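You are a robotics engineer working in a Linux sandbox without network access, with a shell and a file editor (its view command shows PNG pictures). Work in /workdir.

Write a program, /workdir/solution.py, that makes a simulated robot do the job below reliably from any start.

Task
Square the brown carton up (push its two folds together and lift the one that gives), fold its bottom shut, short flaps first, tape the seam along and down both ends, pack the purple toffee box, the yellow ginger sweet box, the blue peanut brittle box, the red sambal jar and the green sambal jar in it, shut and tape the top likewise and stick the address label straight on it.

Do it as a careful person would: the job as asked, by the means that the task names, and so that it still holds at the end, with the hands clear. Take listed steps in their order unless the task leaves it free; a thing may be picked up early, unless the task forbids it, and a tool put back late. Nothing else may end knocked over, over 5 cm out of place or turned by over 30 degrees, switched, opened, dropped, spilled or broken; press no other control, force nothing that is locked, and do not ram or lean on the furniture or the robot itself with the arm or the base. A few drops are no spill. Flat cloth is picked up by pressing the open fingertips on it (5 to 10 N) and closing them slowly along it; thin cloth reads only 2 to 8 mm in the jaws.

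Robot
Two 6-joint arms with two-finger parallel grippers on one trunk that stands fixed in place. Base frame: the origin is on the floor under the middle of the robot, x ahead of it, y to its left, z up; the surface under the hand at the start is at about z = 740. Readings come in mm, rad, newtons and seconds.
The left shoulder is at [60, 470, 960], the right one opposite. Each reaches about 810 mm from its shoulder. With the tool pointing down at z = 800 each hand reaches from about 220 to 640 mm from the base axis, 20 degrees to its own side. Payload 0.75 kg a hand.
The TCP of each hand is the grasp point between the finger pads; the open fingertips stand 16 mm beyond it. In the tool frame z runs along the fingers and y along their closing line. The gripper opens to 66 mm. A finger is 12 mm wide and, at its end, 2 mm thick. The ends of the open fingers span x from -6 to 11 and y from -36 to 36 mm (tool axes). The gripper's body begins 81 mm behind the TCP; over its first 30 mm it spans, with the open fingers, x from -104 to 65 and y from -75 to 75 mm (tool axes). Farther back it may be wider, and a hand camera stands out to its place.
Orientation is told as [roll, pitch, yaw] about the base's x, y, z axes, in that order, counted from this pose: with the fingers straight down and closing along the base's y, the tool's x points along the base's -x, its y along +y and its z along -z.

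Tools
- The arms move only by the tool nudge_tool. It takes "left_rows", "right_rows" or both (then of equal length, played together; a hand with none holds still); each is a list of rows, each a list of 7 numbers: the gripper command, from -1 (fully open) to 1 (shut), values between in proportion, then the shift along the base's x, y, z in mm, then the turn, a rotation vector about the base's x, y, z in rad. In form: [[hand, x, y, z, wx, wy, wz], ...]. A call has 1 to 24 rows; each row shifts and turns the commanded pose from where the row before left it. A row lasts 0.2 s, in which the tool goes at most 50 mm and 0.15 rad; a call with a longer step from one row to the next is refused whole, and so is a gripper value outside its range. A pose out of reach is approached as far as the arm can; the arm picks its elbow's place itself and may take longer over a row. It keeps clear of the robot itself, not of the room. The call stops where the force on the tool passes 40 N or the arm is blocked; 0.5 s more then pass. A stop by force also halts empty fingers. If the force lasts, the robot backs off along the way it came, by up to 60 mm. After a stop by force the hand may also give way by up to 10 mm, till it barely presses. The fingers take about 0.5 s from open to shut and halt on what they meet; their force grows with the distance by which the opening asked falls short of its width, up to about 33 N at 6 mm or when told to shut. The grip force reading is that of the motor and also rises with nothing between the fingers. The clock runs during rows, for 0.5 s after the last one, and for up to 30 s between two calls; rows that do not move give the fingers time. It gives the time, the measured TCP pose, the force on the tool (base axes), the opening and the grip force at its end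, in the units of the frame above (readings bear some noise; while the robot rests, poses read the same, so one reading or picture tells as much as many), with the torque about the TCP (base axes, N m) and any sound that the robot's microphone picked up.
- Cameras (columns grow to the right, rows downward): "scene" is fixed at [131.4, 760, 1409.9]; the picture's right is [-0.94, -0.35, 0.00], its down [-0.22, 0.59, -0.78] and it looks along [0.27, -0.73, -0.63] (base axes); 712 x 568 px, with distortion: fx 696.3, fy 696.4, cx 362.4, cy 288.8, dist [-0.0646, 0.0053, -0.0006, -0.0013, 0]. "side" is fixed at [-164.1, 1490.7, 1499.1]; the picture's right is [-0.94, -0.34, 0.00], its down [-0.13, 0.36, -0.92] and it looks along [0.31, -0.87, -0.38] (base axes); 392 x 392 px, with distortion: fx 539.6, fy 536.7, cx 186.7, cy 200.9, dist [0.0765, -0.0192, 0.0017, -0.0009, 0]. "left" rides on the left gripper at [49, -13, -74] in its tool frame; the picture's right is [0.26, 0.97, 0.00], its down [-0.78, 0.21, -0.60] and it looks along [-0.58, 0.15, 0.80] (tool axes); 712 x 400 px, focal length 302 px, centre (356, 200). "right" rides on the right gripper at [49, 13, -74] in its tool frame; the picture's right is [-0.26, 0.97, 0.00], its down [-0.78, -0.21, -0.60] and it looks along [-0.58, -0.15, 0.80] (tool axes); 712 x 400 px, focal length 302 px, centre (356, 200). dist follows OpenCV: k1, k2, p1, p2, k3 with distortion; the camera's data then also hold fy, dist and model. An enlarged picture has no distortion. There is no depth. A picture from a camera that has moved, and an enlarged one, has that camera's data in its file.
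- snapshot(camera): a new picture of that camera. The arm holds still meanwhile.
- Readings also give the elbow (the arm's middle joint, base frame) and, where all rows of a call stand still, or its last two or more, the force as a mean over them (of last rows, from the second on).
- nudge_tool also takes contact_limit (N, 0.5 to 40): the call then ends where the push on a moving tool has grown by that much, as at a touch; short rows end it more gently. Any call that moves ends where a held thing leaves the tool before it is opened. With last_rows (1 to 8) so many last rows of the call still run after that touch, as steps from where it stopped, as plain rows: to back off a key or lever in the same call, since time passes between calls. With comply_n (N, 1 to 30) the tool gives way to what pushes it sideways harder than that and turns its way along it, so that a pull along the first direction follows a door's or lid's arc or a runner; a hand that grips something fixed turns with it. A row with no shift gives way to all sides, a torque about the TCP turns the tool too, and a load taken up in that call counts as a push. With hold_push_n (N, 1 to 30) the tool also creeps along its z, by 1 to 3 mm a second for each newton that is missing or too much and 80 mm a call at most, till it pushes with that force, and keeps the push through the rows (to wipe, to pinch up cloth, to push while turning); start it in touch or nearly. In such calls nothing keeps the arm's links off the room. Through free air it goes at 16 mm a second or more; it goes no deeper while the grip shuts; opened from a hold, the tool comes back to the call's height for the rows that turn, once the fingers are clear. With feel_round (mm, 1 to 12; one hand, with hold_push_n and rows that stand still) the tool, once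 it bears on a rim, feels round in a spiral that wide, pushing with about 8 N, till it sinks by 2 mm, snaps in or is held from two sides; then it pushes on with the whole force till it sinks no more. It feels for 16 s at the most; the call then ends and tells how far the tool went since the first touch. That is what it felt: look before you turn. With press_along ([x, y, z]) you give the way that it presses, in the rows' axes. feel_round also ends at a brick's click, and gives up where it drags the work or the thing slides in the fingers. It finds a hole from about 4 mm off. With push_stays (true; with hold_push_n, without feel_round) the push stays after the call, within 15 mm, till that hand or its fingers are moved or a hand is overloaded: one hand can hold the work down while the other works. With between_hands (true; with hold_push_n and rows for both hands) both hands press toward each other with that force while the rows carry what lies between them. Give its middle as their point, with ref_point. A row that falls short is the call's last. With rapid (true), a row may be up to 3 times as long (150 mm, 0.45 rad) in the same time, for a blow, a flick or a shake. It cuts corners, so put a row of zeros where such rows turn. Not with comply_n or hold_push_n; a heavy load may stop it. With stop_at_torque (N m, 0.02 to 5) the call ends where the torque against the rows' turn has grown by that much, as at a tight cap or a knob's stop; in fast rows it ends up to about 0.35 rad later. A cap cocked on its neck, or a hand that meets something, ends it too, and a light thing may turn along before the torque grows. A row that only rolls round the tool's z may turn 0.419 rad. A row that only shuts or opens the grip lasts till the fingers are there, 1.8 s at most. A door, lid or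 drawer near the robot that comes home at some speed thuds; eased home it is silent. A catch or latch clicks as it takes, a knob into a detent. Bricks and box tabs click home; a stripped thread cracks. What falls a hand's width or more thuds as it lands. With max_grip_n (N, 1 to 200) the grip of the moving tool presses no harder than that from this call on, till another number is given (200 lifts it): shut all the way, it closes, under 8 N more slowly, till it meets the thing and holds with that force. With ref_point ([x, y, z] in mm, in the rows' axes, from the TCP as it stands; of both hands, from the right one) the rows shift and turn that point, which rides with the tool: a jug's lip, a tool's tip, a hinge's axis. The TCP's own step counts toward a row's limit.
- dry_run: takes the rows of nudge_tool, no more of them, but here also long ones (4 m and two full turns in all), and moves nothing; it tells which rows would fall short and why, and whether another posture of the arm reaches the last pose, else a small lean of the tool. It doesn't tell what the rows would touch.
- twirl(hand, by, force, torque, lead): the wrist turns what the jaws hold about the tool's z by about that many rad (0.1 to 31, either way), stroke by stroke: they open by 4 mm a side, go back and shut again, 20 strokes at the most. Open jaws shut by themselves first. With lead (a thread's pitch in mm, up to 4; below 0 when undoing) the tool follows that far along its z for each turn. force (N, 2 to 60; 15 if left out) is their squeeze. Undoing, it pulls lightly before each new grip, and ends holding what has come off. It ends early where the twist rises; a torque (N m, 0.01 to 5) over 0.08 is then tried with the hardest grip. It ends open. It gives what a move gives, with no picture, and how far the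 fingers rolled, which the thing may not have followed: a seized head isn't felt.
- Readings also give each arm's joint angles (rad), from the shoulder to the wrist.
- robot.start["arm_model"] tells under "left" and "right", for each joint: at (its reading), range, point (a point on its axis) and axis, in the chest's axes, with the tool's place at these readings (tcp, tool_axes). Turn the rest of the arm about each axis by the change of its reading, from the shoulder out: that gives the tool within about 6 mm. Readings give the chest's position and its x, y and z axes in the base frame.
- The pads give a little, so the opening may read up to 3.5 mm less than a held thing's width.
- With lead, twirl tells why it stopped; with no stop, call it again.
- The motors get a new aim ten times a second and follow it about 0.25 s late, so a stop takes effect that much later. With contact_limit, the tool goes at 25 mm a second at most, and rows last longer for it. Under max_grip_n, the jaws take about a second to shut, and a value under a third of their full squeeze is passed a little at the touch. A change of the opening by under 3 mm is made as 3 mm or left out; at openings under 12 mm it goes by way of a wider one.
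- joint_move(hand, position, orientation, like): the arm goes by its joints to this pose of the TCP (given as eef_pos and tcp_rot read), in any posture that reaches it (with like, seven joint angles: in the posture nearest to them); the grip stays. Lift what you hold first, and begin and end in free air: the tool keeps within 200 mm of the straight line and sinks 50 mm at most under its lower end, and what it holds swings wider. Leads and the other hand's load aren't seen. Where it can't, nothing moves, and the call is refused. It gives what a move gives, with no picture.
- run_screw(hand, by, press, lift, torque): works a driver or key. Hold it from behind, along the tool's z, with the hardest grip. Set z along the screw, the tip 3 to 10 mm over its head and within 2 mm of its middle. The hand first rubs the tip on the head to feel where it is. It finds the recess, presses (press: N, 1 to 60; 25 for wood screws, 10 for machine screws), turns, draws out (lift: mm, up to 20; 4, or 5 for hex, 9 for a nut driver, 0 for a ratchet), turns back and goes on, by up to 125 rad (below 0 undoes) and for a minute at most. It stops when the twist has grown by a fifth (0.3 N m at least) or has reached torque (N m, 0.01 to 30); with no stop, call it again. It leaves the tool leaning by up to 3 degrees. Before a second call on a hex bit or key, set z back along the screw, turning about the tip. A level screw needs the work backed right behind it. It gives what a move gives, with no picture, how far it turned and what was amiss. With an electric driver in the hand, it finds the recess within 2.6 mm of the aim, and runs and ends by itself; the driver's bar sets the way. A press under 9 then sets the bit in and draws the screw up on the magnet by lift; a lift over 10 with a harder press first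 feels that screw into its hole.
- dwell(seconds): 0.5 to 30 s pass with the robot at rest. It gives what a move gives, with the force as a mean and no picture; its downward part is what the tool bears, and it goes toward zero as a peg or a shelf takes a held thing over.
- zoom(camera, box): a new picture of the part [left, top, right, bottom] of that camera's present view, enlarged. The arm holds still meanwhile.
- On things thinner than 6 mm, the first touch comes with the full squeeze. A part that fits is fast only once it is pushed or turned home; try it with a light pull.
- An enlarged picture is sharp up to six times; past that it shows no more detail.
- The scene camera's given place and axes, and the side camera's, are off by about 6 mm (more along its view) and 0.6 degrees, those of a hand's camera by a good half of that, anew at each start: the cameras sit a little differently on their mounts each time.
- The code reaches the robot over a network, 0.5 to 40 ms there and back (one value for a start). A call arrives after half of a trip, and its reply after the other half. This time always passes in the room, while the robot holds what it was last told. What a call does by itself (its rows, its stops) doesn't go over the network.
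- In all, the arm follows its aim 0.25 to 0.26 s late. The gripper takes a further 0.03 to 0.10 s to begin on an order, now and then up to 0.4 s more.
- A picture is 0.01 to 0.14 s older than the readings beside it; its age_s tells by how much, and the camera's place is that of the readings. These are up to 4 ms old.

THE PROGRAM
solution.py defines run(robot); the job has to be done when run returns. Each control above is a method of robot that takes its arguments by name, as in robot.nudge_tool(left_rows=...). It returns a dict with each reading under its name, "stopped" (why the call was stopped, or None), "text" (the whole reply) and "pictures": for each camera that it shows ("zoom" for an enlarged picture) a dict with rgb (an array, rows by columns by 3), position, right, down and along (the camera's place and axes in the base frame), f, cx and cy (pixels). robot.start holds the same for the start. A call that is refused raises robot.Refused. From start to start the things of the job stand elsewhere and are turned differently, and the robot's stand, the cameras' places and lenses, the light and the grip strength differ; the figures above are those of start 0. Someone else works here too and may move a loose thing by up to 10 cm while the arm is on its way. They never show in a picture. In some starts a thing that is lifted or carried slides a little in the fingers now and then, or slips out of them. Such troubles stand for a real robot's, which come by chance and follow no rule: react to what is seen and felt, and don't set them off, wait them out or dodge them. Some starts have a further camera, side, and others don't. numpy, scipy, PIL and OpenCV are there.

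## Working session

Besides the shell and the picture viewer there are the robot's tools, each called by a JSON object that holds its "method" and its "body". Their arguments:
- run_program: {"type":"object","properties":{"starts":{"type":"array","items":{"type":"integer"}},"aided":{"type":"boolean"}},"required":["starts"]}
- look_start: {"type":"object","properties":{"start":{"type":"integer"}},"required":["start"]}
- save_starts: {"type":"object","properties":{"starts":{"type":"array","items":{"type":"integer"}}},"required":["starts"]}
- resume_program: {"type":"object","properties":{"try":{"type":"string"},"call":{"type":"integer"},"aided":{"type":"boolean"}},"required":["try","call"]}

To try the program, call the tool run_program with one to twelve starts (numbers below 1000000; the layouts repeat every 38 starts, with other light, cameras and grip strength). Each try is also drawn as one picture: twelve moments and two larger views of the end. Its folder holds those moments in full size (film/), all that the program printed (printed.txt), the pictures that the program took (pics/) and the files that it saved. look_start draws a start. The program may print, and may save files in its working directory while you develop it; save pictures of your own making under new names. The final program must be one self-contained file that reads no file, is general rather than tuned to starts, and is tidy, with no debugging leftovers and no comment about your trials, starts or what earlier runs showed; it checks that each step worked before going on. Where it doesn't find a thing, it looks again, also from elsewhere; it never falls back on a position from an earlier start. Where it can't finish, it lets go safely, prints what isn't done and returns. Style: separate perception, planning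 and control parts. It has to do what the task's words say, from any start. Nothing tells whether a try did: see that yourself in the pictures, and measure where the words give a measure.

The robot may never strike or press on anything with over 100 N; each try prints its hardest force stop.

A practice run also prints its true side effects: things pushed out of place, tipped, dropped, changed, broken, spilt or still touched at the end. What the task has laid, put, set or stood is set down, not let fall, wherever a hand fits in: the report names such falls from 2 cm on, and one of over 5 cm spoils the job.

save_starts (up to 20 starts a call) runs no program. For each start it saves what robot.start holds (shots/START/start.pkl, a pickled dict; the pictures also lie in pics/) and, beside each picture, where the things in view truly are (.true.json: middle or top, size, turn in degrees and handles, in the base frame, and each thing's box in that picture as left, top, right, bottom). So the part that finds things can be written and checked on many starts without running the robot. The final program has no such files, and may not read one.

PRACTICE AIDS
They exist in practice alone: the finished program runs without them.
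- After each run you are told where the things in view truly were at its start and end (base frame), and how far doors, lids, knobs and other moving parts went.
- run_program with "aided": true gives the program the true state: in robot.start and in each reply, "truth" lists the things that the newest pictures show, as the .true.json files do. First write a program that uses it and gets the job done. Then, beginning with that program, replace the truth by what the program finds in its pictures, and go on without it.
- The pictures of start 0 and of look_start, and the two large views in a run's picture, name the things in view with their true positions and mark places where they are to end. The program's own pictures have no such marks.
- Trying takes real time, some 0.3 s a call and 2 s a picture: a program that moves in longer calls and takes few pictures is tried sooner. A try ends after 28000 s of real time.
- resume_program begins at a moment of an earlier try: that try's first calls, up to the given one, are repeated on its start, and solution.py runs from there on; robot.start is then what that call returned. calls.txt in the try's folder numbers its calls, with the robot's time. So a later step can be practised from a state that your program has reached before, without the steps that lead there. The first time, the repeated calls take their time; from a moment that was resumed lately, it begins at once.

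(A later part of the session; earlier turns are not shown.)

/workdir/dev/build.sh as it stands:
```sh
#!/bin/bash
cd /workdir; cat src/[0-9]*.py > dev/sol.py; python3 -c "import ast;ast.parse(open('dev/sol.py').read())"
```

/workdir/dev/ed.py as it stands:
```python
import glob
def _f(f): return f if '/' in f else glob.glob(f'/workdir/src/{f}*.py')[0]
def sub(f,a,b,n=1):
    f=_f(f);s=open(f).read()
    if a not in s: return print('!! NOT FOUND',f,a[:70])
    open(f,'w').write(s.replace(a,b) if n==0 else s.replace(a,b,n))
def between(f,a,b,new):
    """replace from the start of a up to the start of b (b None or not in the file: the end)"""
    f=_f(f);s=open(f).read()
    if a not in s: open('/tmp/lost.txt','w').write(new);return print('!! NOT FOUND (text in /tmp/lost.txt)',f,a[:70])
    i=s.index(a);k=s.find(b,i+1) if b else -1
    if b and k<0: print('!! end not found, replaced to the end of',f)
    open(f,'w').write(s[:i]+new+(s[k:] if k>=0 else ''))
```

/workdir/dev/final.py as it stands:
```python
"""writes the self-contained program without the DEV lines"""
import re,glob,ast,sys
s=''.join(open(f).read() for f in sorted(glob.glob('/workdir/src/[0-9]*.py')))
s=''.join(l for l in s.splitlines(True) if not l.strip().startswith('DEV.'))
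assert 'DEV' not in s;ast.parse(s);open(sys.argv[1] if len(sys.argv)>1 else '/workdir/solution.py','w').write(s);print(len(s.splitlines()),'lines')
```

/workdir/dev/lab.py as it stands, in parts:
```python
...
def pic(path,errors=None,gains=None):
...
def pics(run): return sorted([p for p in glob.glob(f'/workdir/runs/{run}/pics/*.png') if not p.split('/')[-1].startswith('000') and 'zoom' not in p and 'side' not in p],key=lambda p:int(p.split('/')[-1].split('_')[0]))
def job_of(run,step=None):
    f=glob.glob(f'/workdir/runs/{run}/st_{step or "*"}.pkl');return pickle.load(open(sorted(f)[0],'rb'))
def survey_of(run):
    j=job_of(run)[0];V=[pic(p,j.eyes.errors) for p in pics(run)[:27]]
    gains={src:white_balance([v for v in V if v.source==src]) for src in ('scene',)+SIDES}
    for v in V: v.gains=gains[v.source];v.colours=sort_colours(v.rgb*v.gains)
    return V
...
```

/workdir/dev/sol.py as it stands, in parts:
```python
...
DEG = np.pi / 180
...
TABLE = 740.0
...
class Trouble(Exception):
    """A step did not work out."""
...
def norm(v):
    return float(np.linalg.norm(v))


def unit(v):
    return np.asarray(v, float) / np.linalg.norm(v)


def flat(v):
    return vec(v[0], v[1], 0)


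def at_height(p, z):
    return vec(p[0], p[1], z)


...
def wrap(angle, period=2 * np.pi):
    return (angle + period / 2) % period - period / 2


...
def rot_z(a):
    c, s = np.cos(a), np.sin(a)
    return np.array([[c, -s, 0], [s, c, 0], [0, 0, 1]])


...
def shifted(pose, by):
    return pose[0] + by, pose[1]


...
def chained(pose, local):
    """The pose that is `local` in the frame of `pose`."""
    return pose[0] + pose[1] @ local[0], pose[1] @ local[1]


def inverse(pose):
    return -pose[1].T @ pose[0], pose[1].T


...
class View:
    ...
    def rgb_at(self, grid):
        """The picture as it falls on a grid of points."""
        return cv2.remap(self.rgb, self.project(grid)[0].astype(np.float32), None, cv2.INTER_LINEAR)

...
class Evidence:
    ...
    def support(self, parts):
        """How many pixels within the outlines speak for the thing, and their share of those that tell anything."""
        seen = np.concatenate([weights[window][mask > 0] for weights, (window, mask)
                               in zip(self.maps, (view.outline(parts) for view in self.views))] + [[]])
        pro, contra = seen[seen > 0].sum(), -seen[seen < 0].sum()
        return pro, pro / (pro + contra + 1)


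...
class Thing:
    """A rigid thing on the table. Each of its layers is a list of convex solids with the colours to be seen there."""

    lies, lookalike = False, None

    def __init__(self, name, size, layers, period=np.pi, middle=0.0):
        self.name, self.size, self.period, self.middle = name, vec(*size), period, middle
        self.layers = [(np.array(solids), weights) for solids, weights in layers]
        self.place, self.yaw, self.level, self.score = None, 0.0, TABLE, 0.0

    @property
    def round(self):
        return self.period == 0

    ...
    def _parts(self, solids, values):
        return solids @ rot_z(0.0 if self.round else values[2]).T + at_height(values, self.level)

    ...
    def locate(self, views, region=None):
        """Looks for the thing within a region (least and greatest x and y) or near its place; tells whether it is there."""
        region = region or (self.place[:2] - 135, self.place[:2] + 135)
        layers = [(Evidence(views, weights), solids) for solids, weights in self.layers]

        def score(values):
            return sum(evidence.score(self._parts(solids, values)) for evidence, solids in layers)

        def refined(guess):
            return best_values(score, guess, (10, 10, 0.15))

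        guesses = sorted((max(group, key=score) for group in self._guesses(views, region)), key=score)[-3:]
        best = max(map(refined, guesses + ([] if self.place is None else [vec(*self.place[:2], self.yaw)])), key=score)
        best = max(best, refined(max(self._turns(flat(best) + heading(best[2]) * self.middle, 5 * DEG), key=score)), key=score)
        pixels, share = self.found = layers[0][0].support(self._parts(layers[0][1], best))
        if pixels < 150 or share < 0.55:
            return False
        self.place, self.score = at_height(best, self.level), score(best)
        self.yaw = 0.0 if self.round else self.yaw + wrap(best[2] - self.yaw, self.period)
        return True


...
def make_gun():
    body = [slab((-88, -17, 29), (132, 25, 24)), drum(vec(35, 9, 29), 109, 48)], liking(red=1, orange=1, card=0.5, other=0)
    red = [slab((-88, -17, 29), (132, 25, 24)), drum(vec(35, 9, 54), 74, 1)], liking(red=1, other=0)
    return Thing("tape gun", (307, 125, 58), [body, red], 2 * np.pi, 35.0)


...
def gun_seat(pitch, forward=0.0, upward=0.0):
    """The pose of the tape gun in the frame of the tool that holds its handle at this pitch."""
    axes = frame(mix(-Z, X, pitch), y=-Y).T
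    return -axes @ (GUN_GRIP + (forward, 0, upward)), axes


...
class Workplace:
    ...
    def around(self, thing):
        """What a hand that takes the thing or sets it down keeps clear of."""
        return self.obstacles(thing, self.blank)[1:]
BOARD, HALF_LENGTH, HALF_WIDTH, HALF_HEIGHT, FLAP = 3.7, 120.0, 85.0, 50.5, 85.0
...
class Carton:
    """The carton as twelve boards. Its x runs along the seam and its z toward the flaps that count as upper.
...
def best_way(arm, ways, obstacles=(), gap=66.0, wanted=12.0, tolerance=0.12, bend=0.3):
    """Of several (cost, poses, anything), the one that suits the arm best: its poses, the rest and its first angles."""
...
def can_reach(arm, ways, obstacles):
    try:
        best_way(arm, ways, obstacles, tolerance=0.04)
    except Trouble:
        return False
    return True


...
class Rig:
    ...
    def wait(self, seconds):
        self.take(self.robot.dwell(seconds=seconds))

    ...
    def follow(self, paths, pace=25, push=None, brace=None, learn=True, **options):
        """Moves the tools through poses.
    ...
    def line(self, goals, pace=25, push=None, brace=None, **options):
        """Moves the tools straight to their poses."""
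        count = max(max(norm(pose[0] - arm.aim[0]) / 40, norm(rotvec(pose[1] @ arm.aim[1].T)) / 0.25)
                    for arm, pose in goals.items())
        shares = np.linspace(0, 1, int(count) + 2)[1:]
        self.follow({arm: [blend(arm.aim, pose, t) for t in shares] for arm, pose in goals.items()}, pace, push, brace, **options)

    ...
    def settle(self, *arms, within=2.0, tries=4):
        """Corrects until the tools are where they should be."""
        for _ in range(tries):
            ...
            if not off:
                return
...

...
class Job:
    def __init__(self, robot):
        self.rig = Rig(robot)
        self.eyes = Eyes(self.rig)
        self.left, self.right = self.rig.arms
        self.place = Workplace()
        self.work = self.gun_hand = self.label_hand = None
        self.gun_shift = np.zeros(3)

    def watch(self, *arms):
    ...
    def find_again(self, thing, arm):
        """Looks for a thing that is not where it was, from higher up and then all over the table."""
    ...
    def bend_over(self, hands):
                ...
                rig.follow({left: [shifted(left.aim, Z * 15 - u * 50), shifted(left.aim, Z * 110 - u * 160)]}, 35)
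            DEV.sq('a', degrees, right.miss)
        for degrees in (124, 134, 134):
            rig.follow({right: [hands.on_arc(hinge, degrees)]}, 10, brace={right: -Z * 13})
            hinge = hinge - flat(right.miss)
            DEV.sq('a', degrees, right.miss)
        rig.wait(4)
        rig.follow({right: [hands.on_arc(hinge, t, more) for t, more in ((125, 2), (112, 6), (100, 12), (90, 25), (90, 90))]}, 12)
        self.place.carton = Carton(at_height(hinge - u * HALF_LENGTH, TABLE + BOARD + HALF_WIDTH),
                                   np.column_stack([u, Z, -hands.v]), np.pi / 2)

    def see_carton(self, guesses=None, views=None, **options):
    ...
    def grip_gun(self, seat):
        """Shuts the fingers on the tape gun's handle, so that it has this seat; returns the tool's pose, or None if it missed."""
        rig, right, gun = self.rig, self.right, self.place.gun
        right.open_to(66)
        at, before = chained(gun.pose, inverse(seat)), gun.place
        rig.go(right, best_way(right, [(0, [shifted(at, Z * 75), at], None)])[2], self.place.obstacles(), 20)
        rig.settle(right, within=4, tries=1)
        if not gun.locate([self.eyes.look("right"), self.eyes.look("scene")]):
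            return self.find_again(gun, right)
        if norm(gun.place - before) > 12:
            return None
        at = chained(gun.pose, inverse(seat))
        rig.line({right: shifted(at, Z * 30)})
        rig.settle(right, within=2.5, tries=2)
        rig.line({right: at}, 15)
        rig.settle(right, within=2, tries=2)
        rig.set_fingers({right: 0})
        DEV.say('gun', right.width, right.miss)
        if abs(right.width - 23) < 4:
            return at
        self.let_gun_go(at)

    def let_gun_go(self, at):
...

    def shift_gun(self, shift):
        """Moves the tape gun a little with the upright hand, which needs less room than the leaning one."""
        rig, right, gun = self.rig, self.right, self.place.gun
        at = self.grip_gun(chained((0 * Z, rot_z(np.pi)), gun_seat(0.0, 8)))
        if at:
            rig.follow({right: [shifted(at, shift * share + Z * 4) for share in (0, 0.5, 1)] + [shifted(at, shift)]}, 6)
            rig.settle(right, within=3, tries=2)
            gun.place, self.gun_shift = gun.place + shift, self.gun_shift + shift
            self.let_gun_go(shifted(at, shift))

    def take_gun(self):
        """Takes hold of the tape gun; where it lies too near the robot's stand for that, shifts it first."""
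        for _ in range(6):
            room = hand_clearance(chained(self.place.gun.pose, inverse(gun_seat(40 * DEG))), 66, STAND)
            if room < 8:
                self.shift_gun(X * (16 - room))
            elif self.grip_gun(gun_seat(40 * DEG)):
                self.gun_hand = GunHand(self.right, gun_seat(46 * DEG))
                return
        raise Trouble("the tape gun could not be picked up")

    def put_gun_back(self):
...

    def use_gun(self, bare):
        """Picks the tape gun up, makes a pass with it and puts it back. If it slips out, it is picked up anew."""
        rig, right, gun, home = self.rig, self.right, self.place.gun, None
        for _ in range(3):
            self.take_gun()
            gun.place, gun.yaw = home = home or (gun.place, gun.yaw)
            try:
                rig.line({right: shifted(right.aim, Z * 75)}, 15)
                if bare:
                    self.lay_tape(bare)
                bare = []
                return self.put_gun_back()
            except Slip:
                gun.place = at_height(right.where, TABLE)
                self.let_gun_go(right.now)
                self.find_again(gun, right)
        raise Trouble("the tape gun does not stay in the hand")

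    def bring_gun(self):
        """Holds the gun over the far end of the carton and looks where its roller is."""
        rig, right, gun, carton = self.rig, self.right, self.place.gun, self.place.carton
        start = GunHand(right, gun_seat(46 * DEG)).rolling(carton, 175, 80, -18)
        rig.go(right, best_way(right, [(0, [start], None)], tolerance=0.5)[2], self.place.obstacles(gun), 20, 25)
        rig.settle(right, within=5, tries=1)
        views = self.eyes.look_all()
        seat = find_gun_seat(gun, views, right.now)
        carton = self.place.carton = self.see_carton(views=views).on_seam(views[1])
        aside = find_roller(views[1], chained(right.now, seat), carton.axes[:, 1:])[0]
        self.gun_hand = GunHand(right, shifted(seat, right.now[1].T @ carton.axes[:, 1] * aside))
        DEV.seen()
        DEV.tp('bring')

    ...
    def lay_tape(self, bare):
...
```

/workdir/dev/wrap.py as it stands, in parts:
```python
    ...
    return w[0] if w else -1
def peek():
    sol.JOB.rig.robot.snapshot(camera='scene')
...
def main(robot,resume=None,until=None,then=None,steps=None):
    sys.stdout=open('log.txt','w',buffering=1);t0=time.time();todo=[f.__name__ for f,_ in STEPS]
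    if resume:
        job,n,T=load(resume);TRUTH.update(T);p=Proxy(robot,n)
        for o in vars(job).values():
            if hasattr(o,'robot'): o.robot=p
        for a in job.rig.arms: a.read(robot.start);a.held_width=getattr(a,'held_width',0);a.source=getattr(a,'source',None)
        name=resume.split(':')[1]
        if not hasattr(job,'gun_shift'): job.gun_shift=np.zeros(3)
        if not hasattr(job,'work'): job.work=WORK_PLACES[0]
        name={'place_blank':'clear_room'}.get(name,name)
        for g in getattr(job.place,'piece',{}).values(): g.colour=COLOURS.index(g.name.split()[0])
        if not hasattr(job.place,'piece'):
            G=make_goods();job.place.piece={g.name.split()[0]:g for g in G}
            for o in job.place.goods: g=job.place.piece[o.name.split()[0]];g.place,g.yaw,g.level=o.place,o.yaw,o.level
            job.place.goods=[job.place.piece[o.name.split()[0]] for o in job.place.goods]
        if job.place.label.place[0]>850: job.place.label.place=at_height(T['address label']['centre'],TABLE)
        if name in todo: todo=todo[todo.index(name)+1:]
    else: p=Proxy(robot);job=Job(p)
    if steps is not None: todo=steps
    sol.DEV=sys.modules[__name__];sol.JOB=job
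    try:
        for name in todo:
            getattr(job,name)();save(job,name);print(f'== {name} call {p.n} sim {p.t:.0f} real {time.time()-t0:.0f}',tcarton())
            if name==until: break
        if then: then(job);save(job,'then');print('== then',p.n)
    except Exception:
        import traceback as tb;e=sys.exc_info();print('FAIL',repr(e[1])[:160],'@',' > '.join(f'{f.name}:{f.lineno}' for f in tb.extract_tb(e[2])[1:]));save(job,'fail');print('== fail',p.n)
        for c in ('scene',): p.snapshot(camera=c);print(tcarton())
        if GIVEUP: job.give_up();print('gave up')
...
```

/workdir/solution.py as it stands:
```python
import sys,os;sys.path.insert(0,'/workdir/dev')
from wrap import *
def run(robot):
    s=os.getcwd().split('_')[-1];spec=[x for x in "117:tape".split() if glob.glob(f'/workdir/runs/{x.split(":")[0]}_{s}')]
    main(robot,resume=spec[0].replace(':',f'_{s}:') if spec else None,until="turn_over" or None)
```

View /workdir/dev/v.png

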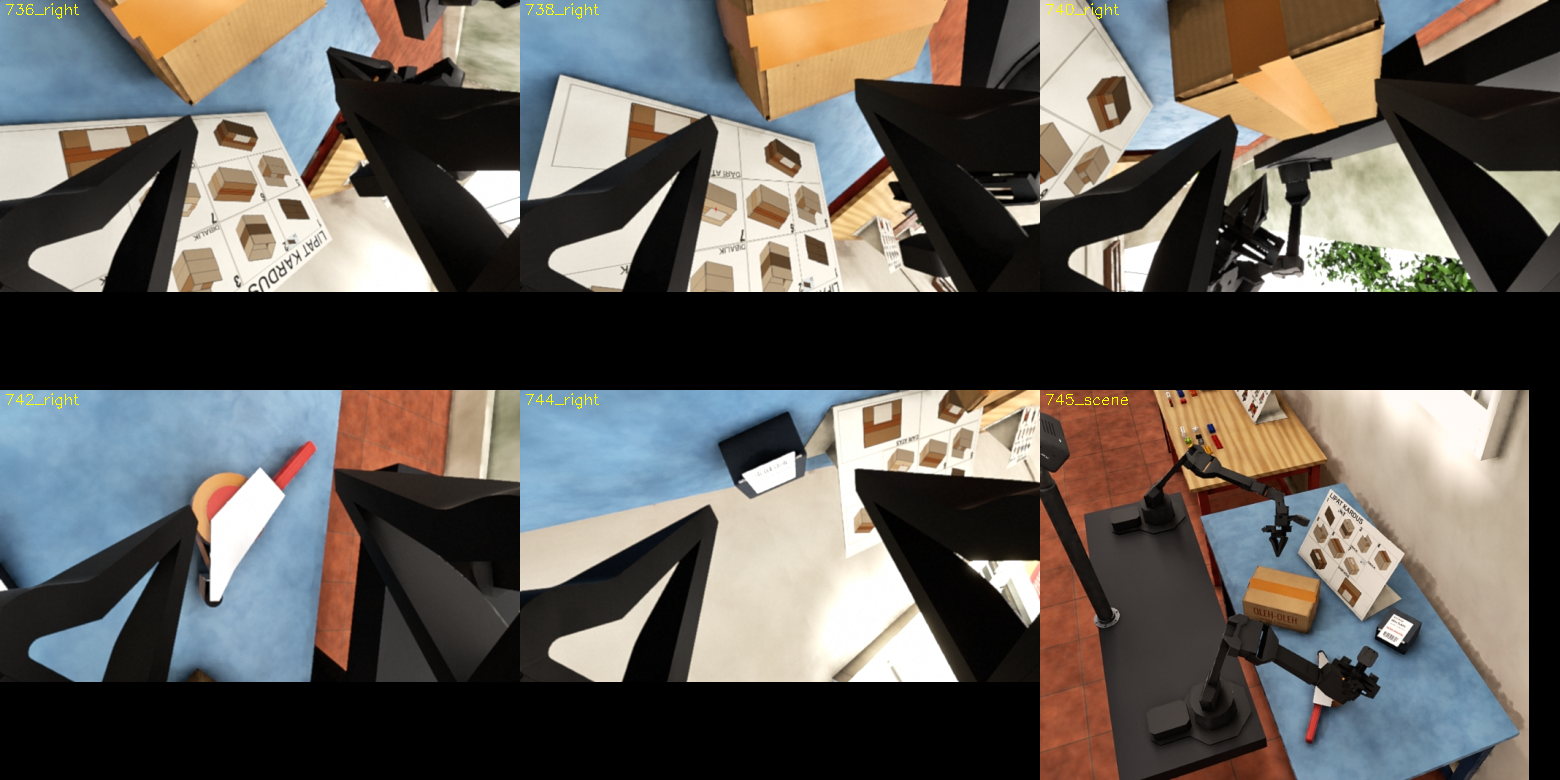

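```bash
cd /workdir/dev; cat > ta.py <<'E'
from lab import *
j,c,T=job_of('117_start53','fail');print(T['red tape gun'])
base='/workdir/runs/117_start53/pics/'
v=pic(base+'742_right.png',j.eyes.errors,j.eyes.gains)
g=T['red tape gun'];C=vec(*g['centre']);H=vec(*g['handles'][0]);d=unit(flat(C-H));yaw=np.arctan2(d[1],d[0])+np.arctan2(17,93.6);print(yaw/DEG)
xs,ys=np.arange(-180,180,.5),np.arange(100,-100,-.5)
G=np.stack(np.meshgrid(xs,ys),-1);out=[]
for z in (56,40):
    P=at_height(C,TABLE+z)+G@rot_z(yaw)[:,:2].T
    im=np.ascontiguousarray(v.rgb_at(P)).astype(np.uint8)
    for x in range(-150,151,50): cv2.line(im,(int((x+180)*2),0),(int((x+180)*2),399),(0,255,0),1)
    for y in (-50,0,50): cv2.line(im,(0,int((100-y)*2)),(719,int((100-y)*2)),(0,255,0),1)
    out.append(im)
cv2.imwrite('v.png',np.hstack(out)[...,::-1])
E
python3 ta.py
```

```text
{'name': 'red tape gun', 'centre': [403.0, -511.0, 767.0], 'size': [307.0, 125.0, 58.0], 'yaw': 54.0, 'tilt': 176, 'foot_top_z': [727.0, 808.0], 'handles': [[335.0, -577.0, 761.0]]}
54.438975138908155
```

View /workdir/dev/v.png

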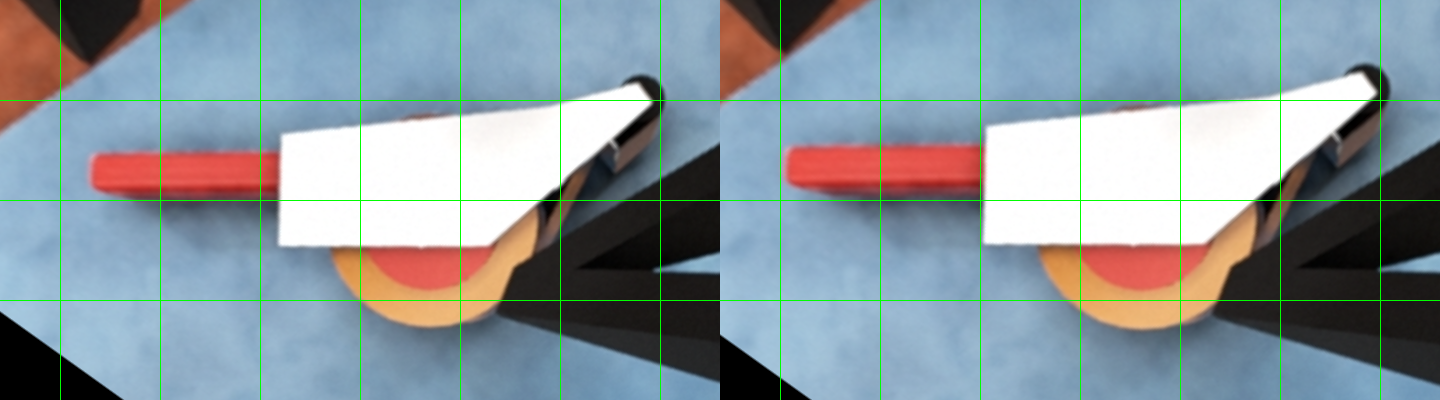

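```bash
cd /workdir; sed -n 50,232p src/30_planning.py; cat src/60_pack.py src/62_label.py
```

```text
    links = [wrist + (elbow - wrist) * t for t in (0.2, 0.4, 0.6, 0.8, 1)] + [(elbow + arm.shoulder) / 2]
    return np.vstack([p + hand[:, :3] @ tool.T, links]), np.r_[hand[:, 3], 42, 42, 44, 46, 55, 50]


def arm_clearance(arm, q, obstacles, other=None):
    """How far the arm stays from the obstacles, and from the balls of the other arm."""
    points, radii = arm_balls(arm, q)
    least = min(float((o.distance(points) - radii).min()) for o in obstacles)
    if other is not None:
        apart = np.linalg.norm(points[:, None] - other[0][None], axis=2) - radii[:, None] - other[1][None]
        least = min(least, float(apart.min()) - 10)
    return least


def joint_distance(a, b):
    return float(np.abs((a - b) * (1, 1, 0.8, 0.4, 0.5, 0.25)).max())


def plan_route(arm, goal, obstacles, other, wanted=35.0):
    """Joint waypoints that take the arm to `goal` through free air."""
    rng = np.random.default_rng(0)
    ends = [arm_clearance(arm, q, obstacles, other) for q in (arm.q, goal)]

    def free(a, b):
        for t in np.linspace(0, 1, int(joint_distance(a, b) / 0.05) + 2):
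            q = a + (b - a) * t
            allowed = min(wanted, *(c - 4 + 60 * joint_distance(q, e) for c, e in zip(ends, (arm.q, goal))))
            if arm_clearance(arm, q, obstacles, other) < allowed:
                return False
        return True

    def raised(q, by):
        return arm.nearest(q, shifted(arm.pose(q), by))

    if free(arm.q, goal):
        return [goal]
    for height in (60, 130, 200, 280):
        first, last = raised(arm.q, Z * height), raised(goal, Z * height)
        for way in ([first, goal], [last, goal], [first, last, goal]):
            if all(free(a, b) for a, b in zip([arm.q] + way, way)):
                return way
    for attempt in range(150):
        first, last = (raised(q, rng.normal(0, 50, 3) + Z * 90) for q in (arm.q, goal))
        middle = np.clip((first + last) / 2 + rng.normal(0, 0.2 + attempt / 250, 6), JOINT_LOW, JOINT_HIGH)
        way = [first, middle, last, goal]
        if all(free(a, b) for a, b in zip([arm.q] + way, way)):
            return way
    raise Trouble("no free way for an arm")


def posture_for(arm, poses, tolerance=0.12, bend=0.3):
    """Joint angles at the first of the poses from which the arm can pass through them all, and their cost.

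    The wrist should stay bent by `bend`: when it is straight, forces are read badly.
    """
    best = (None, np.inf)
    reach = poses[0][0] - poses[0][1][:, 2] * WRIST - arm.shoulder
    within = shifted(poses[0], -unit(reach) * max(0.0, norm(reach) - 590))
    for seed in arm.solutions(within):
        q, first, cost = np.clip(seed, JOINT_LOW, JOINT_HIGH), None, 0.3 * (seed[4] < 0)
        worst = 0.0
        for pose in poses:
            q = arm.nearest(q, pose)
            first = q if first is None else first
            got = arm.pose(q)
            miss = max(norm(rotvec(got[1] @ pose[1].T)), norm(got[0] + got[1] @ TIP - pose[0] - pose[1] @ TIP) / 30)
            worst = max(worst, np.inf if miss > tolerance else 5 * miss + max(0, 0.25 - joint_margin(q))
                        + 2 * max(0, bend - abs(q[4])))
        if cost + worst < best[1]:
            best = (first, cost + worst)
    return best


def best_way(arm, ways, obstacles=(), gap=66.0, wanted=12.0, tolerance=0.12, bend=0.3):
    """Of several (cost, poses, anything), the one that suits the arm best: its poses, the rest and its first angles."""
    rated = []
    for cost, poses, extra in ways:
        clear = min(hand_clearance(pose, gap, obstacles) for pose in poses) if obstacles else wanted
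        if clear > -6:
            rated.append((cost + max(0.0, wanted - clear) / 8, poses, extra))
    best = (np.inf, None)
    for cost, poses, extra in sorted(rated, key=lambda way: way[0]):
        if cost >= best[0]:
            break
        q, strain = posture_for(arm, poses, tolerance, bend)
        if q is not None:
            total = cost + strain + 0.1 * joint_distance(q, arm.q) + 0.2 * max(0.0, abs(q[3]) - 1.2)
            if total < best[0] and arm_clearance(arm, q, STAND) > -3:
                best = (total, (poses, extra, q))
    if best[1] is None:
        raise Trouble("no way for the hand to get there")
    return best[1]


def leaning(yaw, lean):
    """Tool axes with x toward the yaw, and the fingers leaning from straight down toward it."""
    return frame(mix(-Z, heading(yaw), lean), x=heading(yaw))


def viewing_ways(arm, point):
    """Poses, as (cost, [pose], None), from which the arm's camera looks down on a point between the open fingers."""
    outward = unit(flat(point - arm.shoulder))
    for lean, turn, distance in itertools.product((0, 20, 35, 50, 65), range(0, 360, 45), (130, 190, 250)):
        pose = placed(point, frame(mix(-Z, outward, lean * DEG), x=rot_z(turn * DEG) @ outward), vec(-25, 0, distance))
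        yield 3 + 3 * unit(pose[1] @ (-74, 0, distance + 74))[2] + (distance - 130) / 60, [pose], None


def end_viewing_ways(arm, carton, end):
    """Poses from which the arm's camera sees an end wall of the shut carton and half of its top."""
    outward, wall = unit(flat(carton.centre - arm.shoulder)), carton.axes[:, 0] * end
    for lean, turn, away in itertools.product((0, 15, 30), (0, 20, -20), (50, 35)):
        axes = frame(mix(-Z, outward, lean * DEG), x=rot_z(turn * DEG) @ wall)
        yield lean / 40 + abs(turn) / 50 + (50 - away) / 40, [(carton.at(end * (END + away), 0, TOP + 45), axes)], None


LEANS = [(lean * DEG, abs(lean) / 80) for lean in (0, -15, 15, -30, 30, -42, 42)]


def grasp_ways(thing, leans=LEANS):
    """Ways down onto a piece of goods, as (cost, [above, at], None). `leans` lists (lean, cost)."""
    grip = thing.place + Z * (44 if thing.round else 24)
    for yaw in np.arange(0, 2 * np.pi, np.pi / 8) if thing.round else (thing.yaw, thing.yaw + np.pi):
        for lean, cost in leans:
            above = at_height(grip, thing.level + 108) + heading(yaw) * max(0.0, -lean - 0.25) * 80
            yield cost, [(point, leaning(yaw, lean)) for point in (above, grip)], None


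def raising_ways(jar):
    """Ways onto a lying jar from the side of its lid, so that a quarter turn of the hand stands it up."""
    leans = [(sign * lean * DEG, abs(lean - 42) / 40) for lean in (33, 42, 50) for sign in (1, -1)]
    return [way for way in grasp_ways(jar, leans) if way[1][1][1][:, 2] @ heading(jar.yaw) < 0]


def can_reach(arm, ways, obstacles):
    try:
        best_way(arm, ways, obstacles, tolerance=0.04)
    except Trouble:
        return False
    return True


def drawing_ways(arm, thing):
    """Ways, as (cost, [above, on, nearer], None), of the shut fingers that draw a thing toward the shoulder by its top."""
    inward, along = unit(flat(arm.shoulder - thing.place)), heading(thing.yaw)
    top = thing.place + Z * thing.size[2] + along * (along @ inward) * (thing.size[0] - thing.size[1]) * 0.3
    for lean in (35, 45, 55, 62):
        axes = leaning(np.arctan2(-inward[1], -inward[0]), lean * DEG)
        yield lean / 100, [placed(top + shift, axes, TIP) for shift in (Z * 60, 0, inward * 55)], None


def dragging_ways(arm, track):
    """Ways, as (cost, [above, ...], None), of a fingertip on its half of the flat carton along a track of (place, yaw)."""
    for lean, inward, ahead in itertools.product((-10, 5, 20, 30, 40, 50), (0, 35), (0, 30, 45)):
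        spots = [centre + rot_z(yaw) @ vec((135 - inward) * arm.sign, ahead, 12) for centre, yaw in track]
        axes = leaning(np.arctan2(*(arm.shoulder - spots[3])[1::-1]), -lean * DEG)
        yield abs(lean - 20) / 60 + (inward + ahead) / 100, [placed(p, axes, TIP) for p in [spots[0] + Z * 85] + spots], None


def in_the_way(thing, zones):
    outline = np.array([(x, y, 0) for x in (-0.5, 0, 0.5) for y in (-0.5, 0, 0.5)]) * thing.size * (0.85 if thing.round else 1)
    return min(zone.distance(thing.place + outline @ rot_z(thing.yaw).T).min() for zone in zones)


def parking_places(thing, place, shoulder, zones):
    """Free places (cost, point, yaw) for a piece of goods outside the zones, the best first."""
    others = [other.block() for other in place.goods if other is not thing] + [place.clutter] * (place.clutter is not None)
    yaws, places = (np.pi, np.pi * 3 / 4) if thing.lies else (0, np.pi / 2), []
    for x, y in itertools.product(np.arange(place.low[0], 640, 15), np.arange(250, place.high[1], 15)):
        point = vec(x, y, TABLE)
        radius = norm(flat(point - shoulder))
        for yaw in yaws if 230 < radius < 560 else ():
            body, jaws = (point + Z * 20 + np.array([(a, b, 0) for a in (-1, 0, 1) for b in (-1, 0, 1)]) * half @ rot_z(yaw).T
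                          for half in (thing.size / 2, vec(15, 52, 0)))
            room = min((body[:, :2] - place.low).min() - 12, (place.high - body[:, :2]).min() - 12,
                       *(zone.distance(body).min() for zone in zones),
                       *(other.distance(np.vstack([body, jaws])).min() - 8 for other in others))
            if room > 0:
                crowding = sum(max(0, 32 - other.distance(body).min()) for other in others)
                places.append((max(0, 12 - room) / 12 + crowding / 12 + max(0, radius - 480) / 100
                               + norm(point - thing.place) / 600 - min(room, 40) / 400, point, yaw))
    return sorted(places, key=lambda entry: entry[0])



    def pack(self):
        """Puts the goods into the carton, so that its far end stays free for the flap there."""
        for colour, slot in SLOTS.items():
            thing = self.place.piece[colour]
            for _ in range(10):
                if self.place.level_at(thing.place) > TABLE:
                    break
                try:
                    self.pack_one(thing, slot)
                except Slip:
                    self.after_slip(thing, self.left)
            else:
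                raise Trouble("the " + thing.name + " could not be packed")
            self.place.goods.remove(thing)

    def pack_one(self, thing, slot):
        rig, left, place = self.rig, self.left, self.place
        ways = functools.partial(grasp_ways, leans=[(slot.lean + more * DEG, abs(more) / 10) for more in (0, -3, 4)])
        if thing.lies or not can_reach(left, ways(thing), place.around(thing)):
            return self.set_aside(thing)
        held = self.pick(thing, left, ways)
        if not held:
            return
        level = FLOOR + (place.piece[slot.on].size[2] if slot.on else 0)
        rig.go(left, best_way(left, [(0, slot.way(place.carton, thing, held, level), None)])[2], place.obstacles(thing), 15, CARRYING_PACE)
        for aside in (0, 7, -7, 13, -13):
            above, entry, low, *rest = slot.way(place.carton, thing, held, level, aside)
            rig.line({left: entry})
            rig.settle(left, within=3, tries=2)
            if rig.feel(left, low, 14):
                break
        else:
            raise Trouble("the hand could not get into the carton")
        rig.settle(left, within=3, tries=1)
        DEV.pk('low', thing)
        rig.follow({left: rest}, 8, learn=False)
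        DEV.pk('at', thing)
        left.unload()
        rig.set_fingers({left: thing.size[1] + 12})
        out = shifted(rest[-1], -rest[-1][1][:, 2] * 22)
        rig.follow({left: [out, shifted(low, Z * 25), entry, above]}, 25, learn=False)
        thing.place, thing.yaw, thing.level = at_height(rest[-1][0], level), place.carton.yaw, level
        if not place.carton.holds(thing, self.eyes.look("left")):
            self.inspect(thing)

    def take_label(self):
        """Pinches the end of the label that sticks out and peels it off the feeder."""
        rig, right, place, label = self.rig, self.right, self.place, self.place.label
        self.watch(self.left)
        for _ in range(3):
            self.see_label()
            right.open_to(40)
            onward = place.behind_label()
            (_, at), self.label_hand, q = best_way(right, label_ways(place), place.obstacles(label), 40)
            rig.go(right, q, place.obstacles(), 15)
            rig.settle(right, within=2.5, tries=3)
            rig.line({right: at}, 12)
            rig.settle(right, within=2, tries=2)
            rig.set_fingers({right: 0})
            rig.follow({right: [shifted(at, Z * up + onward * on) for up, on in ((20, 0), (45, 5), (80, 5), (130, -20))]}, 10)
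            DEV.lb('up')
            if not lies_in_feeder(label, self.eyes.look_all()):
                right.hold(self.label_hand.load())
                right.source = at
                return
        raise Trouble("the label could not be taken")

    def stick_label(self):
        """Lays the label on the top beside the seam; the left hand holds it down while the right one lets go."""
        rig, left, right, carton = self.rig, self.left, self.right, self.see_carton()
        s, n = carton.axes[:, 0], carton.axes[:, 1]

        def spot(along, up=0.0):
            return placed(carton.at(along, -42, HALF_HEIGHT + BOARD + up), frame(-Z - n * 0.5 + s * 0.45, y=n), TIP)

        above, near, *arc = self.label_hand.laying(carton.at(-57, -42, HALF_HEIGHT + BOARD), -s)
        rig.go(right, best_way(right, [(0, [above] + arc, None)])[2], self.place.obstacles(), 20, 30)
        rig.line({right: near})
        rig.settle(right, within=2, tries=3)
        rig.follow({right: arc[:3]}, 6)
        rig.follow({right: arc[3:]}, 6)
        DEV.lb('flat')
        right.unload()
        left.open_to(0)
        rig.go(left, best_way(left, [(0, [spot(-45, 30)], None)])[2], self.place.obstacles(), 15)
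        rig.line({left: spot(-45, 8)})
        rig.settle(left, within=3, tries=1)
        for along in (-45, -25, -5):
            rig.follow({left: [spot(along, 7)]}, 10, learn=False)
            rig.follow({left: [spot(along)]}, 8, brace={left: -Z * 11}, learn=False)
            if along < -5:
                rig.follow({left: [spot(along, 7)]}, 10, learn=False)
        rig.set_fingers({right: 14})
        for back in (10, 25, 50):
            rig.follow({right: [shifted(arc[-1], s * back + Z * 3)]}, 6)
        rig.line({left: shifted(left.aim, Z * 70 - s * 40)})
        right.open_to(0)
        for along in (46, 28, 10):
            at = self.label_hand.pose(carton.at(along, -42, HALF_HEIGHT + BOARD), -s, 12)
            rig.follow({right: [shifted(right.aim, Z * 20), shifted(at, Z * 20), shifted(at, Z * 5)]}, 10, learn=False)
            rig.follow({right: [at]}, 8, brace={right: -Z * 11}, learn=False)
        rig.line({right: shifted(right.aim, Z * 60)})

    def label(self):
        """Sticks the label on, and looks whether it lies straight on the carton's top."""
        for _ in range(2):
            self.take_label()
            self.stick_label()
            self.watch(self.left)
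            carton, stuck = self.place.carton, make_label()
            stuck.place, stuck.yaw = carton.at(0, -42, TOP), carton.yaw + np.pi / 2
            stuck.level = stuck.place[2] - stuck.size[2]
            found = stuck.locate(self.look_down(self.right, stuck.place), (carton.centre[:2] - 110, carton.centre[:2] + 110))
            DEV.say('stuck', found, stuck.found, (stuck.place - carton.centre) @ carton.axes, wrap(stuck.yaw - carton.yaw, np.pi / 2) / DEG)
            self.watch()
            DEV.lb('end')
            if found and abs(wrap(stuck.yaw - carton.yaw, np.pi / 2)) < 10 * DEG:
                return
            if found or not lies_in_feeder(self.place.label, self.look_down(self.right, self.place.label.place + Z * 75)):
                break
        raise Trouble("the label is not seen to lie straight on the carton")
```

```bash
cd /workdir/dev; cat > /tmp/e.py <<'E'
from ed import *
sub('22','''    lies, lookalike = False, None
''','''    lies, lookalike, telling = False, None, 1
''')
sub('22','''    """A rigid thing on the table. Each of its layers is a list of convex solids with the colours to be seen there."""
''','''    """A rigid thing on the table. Each of its layers is a list of convex solids with the colours to be seen there.

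    It counts as found if the pictures bear out the first `telling` of them.
    """
''')
sub('22','''        pixels, share = self.found = layers[0][0].support(self._parts(layers[0][1], best))
        if pixels < 150 or share < 0.55:
''','''        pixels, share = np.min([evidence.support(self._parts(solids, best)) for evidence, solids in layers[:self.telling]], axis=0)
        DEV.found(self, pixels, share)
        if pixels < 150 or share < 0.55:
''')
sub('22','''    return Thing("tape gun", (307, 125, 58), [body, red], 2 * np.pi, 35.0)
''','''    gun = Thing("tape gun", (307, 125, 58), [body, red], 2 * np.pi, 35.0)
    gun.telling = 2
    return gun
''')
sub('./wrap.py','def peek():','''def found(t,p,s):
    t.found=(round(float(p)),round(float(s),2))
    if 'gun' in t.name: print('   gunfound',t.found)
def peek():''')
sub('./wrap.py',"        if not hasattr(job,'gun_shift'): job.gun_shift=np.zeros(3)\n","        if not hasattr(job,'gun_home'): job.gun_home=None\n        job.place.gun.telling=2\n")
between('56','''    def shift_gun''','''    def take_gun''','''    def shift_gun(self, shift, turn=0.0):
        """Draws the tape gun over the table with the upright hand, which needs less room than the leaning one."""
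        rig, right, gun = self.rig, self.right, self.place.gun

        def track(seat):
            return [chained((gun.place + shift * t, rot_z(gun.yaw + turn * t)), inverse(seat)) for t in np.linspace(0, 1, 5)]

        seats = [chained((0 * Z, rot_z(way_round)), gun_seat(0.0, 8)) for way_round in (np.pi, 0)]
        seat = best_way(right, [(k, track(seat), seat) for k, seat in enumerate(seats)])[1]
        if self.grip_gun(seat):
            poses = track(seat)
            rig.follow({right: [shifted(pose, Z * 4) for pose in poses] + poses[-1:]}, 6 + 6 * abs(turn))
            rig.settle(right, within=3, tries=2)
            gun.place, gun.yaw = gun.place + shift, gun.yaw + turn
            self.let_gun_go(poses[-1])

''')
sub('56','''        at = chained(gun.pose, inverse(seat))
        rig.line({right: shifted(at, Z * 30)})
''','''        at, self.gun_home = chained(gun.pose, inverse(seat)), self.gun_home or (gun.place, gun.yaw)
        rig.line({right: shifted(at, Z * 30)})
''')
between('56','''    def use_gun''','''    def bring_gun''','''    def fetch_gun(self, place, yaw):
        """Finds the tape gun after it has slipped out, draws it toward its place if the hand can't take it there, and takes it."""
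        right, gun = self.right, self.place.gun
        gun.place = at_height(right.where, TABLE)
        self.let_gun_go(right.now)
        self.rig.wait(2)
        self.find_again(gun, right)
        for _ in range(4):
            at = chained(gun.pose, inverse(gun_seat(40 * DEG)))
            if can_reach(right, [(0, [shifted(at, Z * 75), at], None)], self.place.around(gun)):
                break
            self.shift_gun((place - gun.place) / 2, np.clip(wrap(yaw - gun.yaw), -80 * DEG, 80 * DEG))
        self.take_gun()
        gun.place, gun.yaw = place, yaw

    def use_gun(self, bare):
        """Picks the tape gun up, makes a pass with it and puts it back. If it slips out, it is picked up anew."""
        self.take_gun()
        home = self.place.gun.place, self.place.gun.yaw
        for _ in range(3):
            with contextlib.suppress(Slip):
                self.rig.line({self.right: shifted(self.right.aim, Z * 75)}, 15)
                if bare:
                    self.lay_tape(bare)
                bare = []
                return self.put_gun_back()
            try:
                self.fetch_gun(*home)
            except Trouble as trouble:
                if bare:
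                    raise
                return print("The tape gun slipped out of the hand and is not back at its place:", trouble)
        raise Trouble("the tape gun does not stay in the hand")

''')
sub('50','''        self.work = self.gun_hand = self.label_hand = None
        self.gun_shift = np.zeros(3)
''','''        self.work = self.gun_home = self.gun_hand = self.label_hand = None
''')
sub('90','''        for _ in range(3):
            if norm(self.gun_shift) > 20:
                self.shift_gun(-self.gun_shift)
''','''        gun, (place, yaw) = self.place.gun, self.gun_home
        with contextlib.suppress(Trouble):
            for _ in range(3):
                if norm(place - gun.place) > 20:
                    self.shift_gun(place - gun.place, wrap(yaw - gun.yaw))
''')
sub('52','''        self.place.carton = Carton(at_height(hinge - u * HALF_LENGTH, TABLE + BOARD + HALF_WIDTH),
                                   np.column_stack([u, Z, -hands.v]), np.pi / 2)
''','''        centre = at_height(hinge - u * HALF_LENGTH, TABLE + BOARD + HALF_WIDTH)
        self.place.carton = Carton(centre, np.column_stack([u, Z, -hands.v]), np.pi / 2)
''')
E
PYTHONPATH=.:$PYTHONPATH python3 /tmp/e.py; bash build.sh; grep -n "\.found" ../src/*; cat > ta.py <<'E'
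from lab import *
sol.DEV=sys.modules['wrap']
for s in (39,40,42,44,52,53,54,55,59,60,63,111):
    run=f'117_start{s}';j=job_of(run,'survey')[0];V=survey_of(run);g=make_gun();print(s,end='');g.locate(V,(j.place.low,j.place.high))
j,c,T=job_of('117_start53','fail')
base='/workdir/runs/117_start53/pics/'
V=[pic(p,j.eyes.errors,j.eyes.gains) for p in pics('117_start53') if 718<=int(p.split('/')[-1].split('_')[0])<=744]
print(make_gun().locate(V,(j.place.low,j.place.high)))
E
python3 ta.py
```

```text
../src/22_models.py:110:        DEV.found(self, pixels, share)
../src/22_models.py:172:        DEV.say('outlines', [(round(o.score), o.place.round(), round(o.yaw / DEG), np.round(o.found, 2)) for o in self.outlines])
../src/50_job.py:85:            DEV.say('label', label.place, label.yaw / DEG, label.found)
../src/62_label.py:70:            DEV.say('stuck', found, stuck.found, (stuck.place - carton.centre) @ carton.axes, wrap(stuck.yaw - carton.yaw, np.pi / 2) / DEG)
39   gunfound (44029, 0.96)
40   gunfound (46184, 0.96)
42   gunfound (47548, 0.97)
44   gunfound (79782, 0.98)
52   gunfound (41355, 0.95)
53   gunfound (41482, 0.95)
54   gunfound (45897, 0.96)
55   gunfound (38825, 0.94)
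59   gunfound (56137, 0.98)
60   gunfound (55025, 0.97)
63   gunfound (73283, 0.97)
111   gunfound (72651, 0.95)
   gunfound (4, 0.0)
False
```

```bash
cd /workdir; python3 dev/final.py; wc -l solution.py; grep -c DEV solution.py; python3 -m pyflakes solution.py 2>&1 | head; head -30 solution.py
```

```text
2664 lines
2664 solution.py
0
python3.13: No module named pyflakes
"""Set up a carton, pack it, tape it and label it with two arms.

The file has five parts: geometry and kinematics, perception, planning, control and the job itself.
Lengths are in mm, angles in rad and forces in N. A pose is a pair (position, rotation matrix).
"""
import contextlib
import functools
import itertools
import re

import cv2
import numpy as np
from scipy.optimize import minimize
from scipy.spatial import cKDTree
from scipy.spatial.transform import Rotation

# ======================================================================================================
# Geometry and kinematics
# ======================================================================================================

DEG = np.pi / 180
X, Y, Z = np.eye(3)
TABLE = 740.0
SIDES = ("left", "right")


class Trouble(Exception):
    """A step did not work out."""
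```

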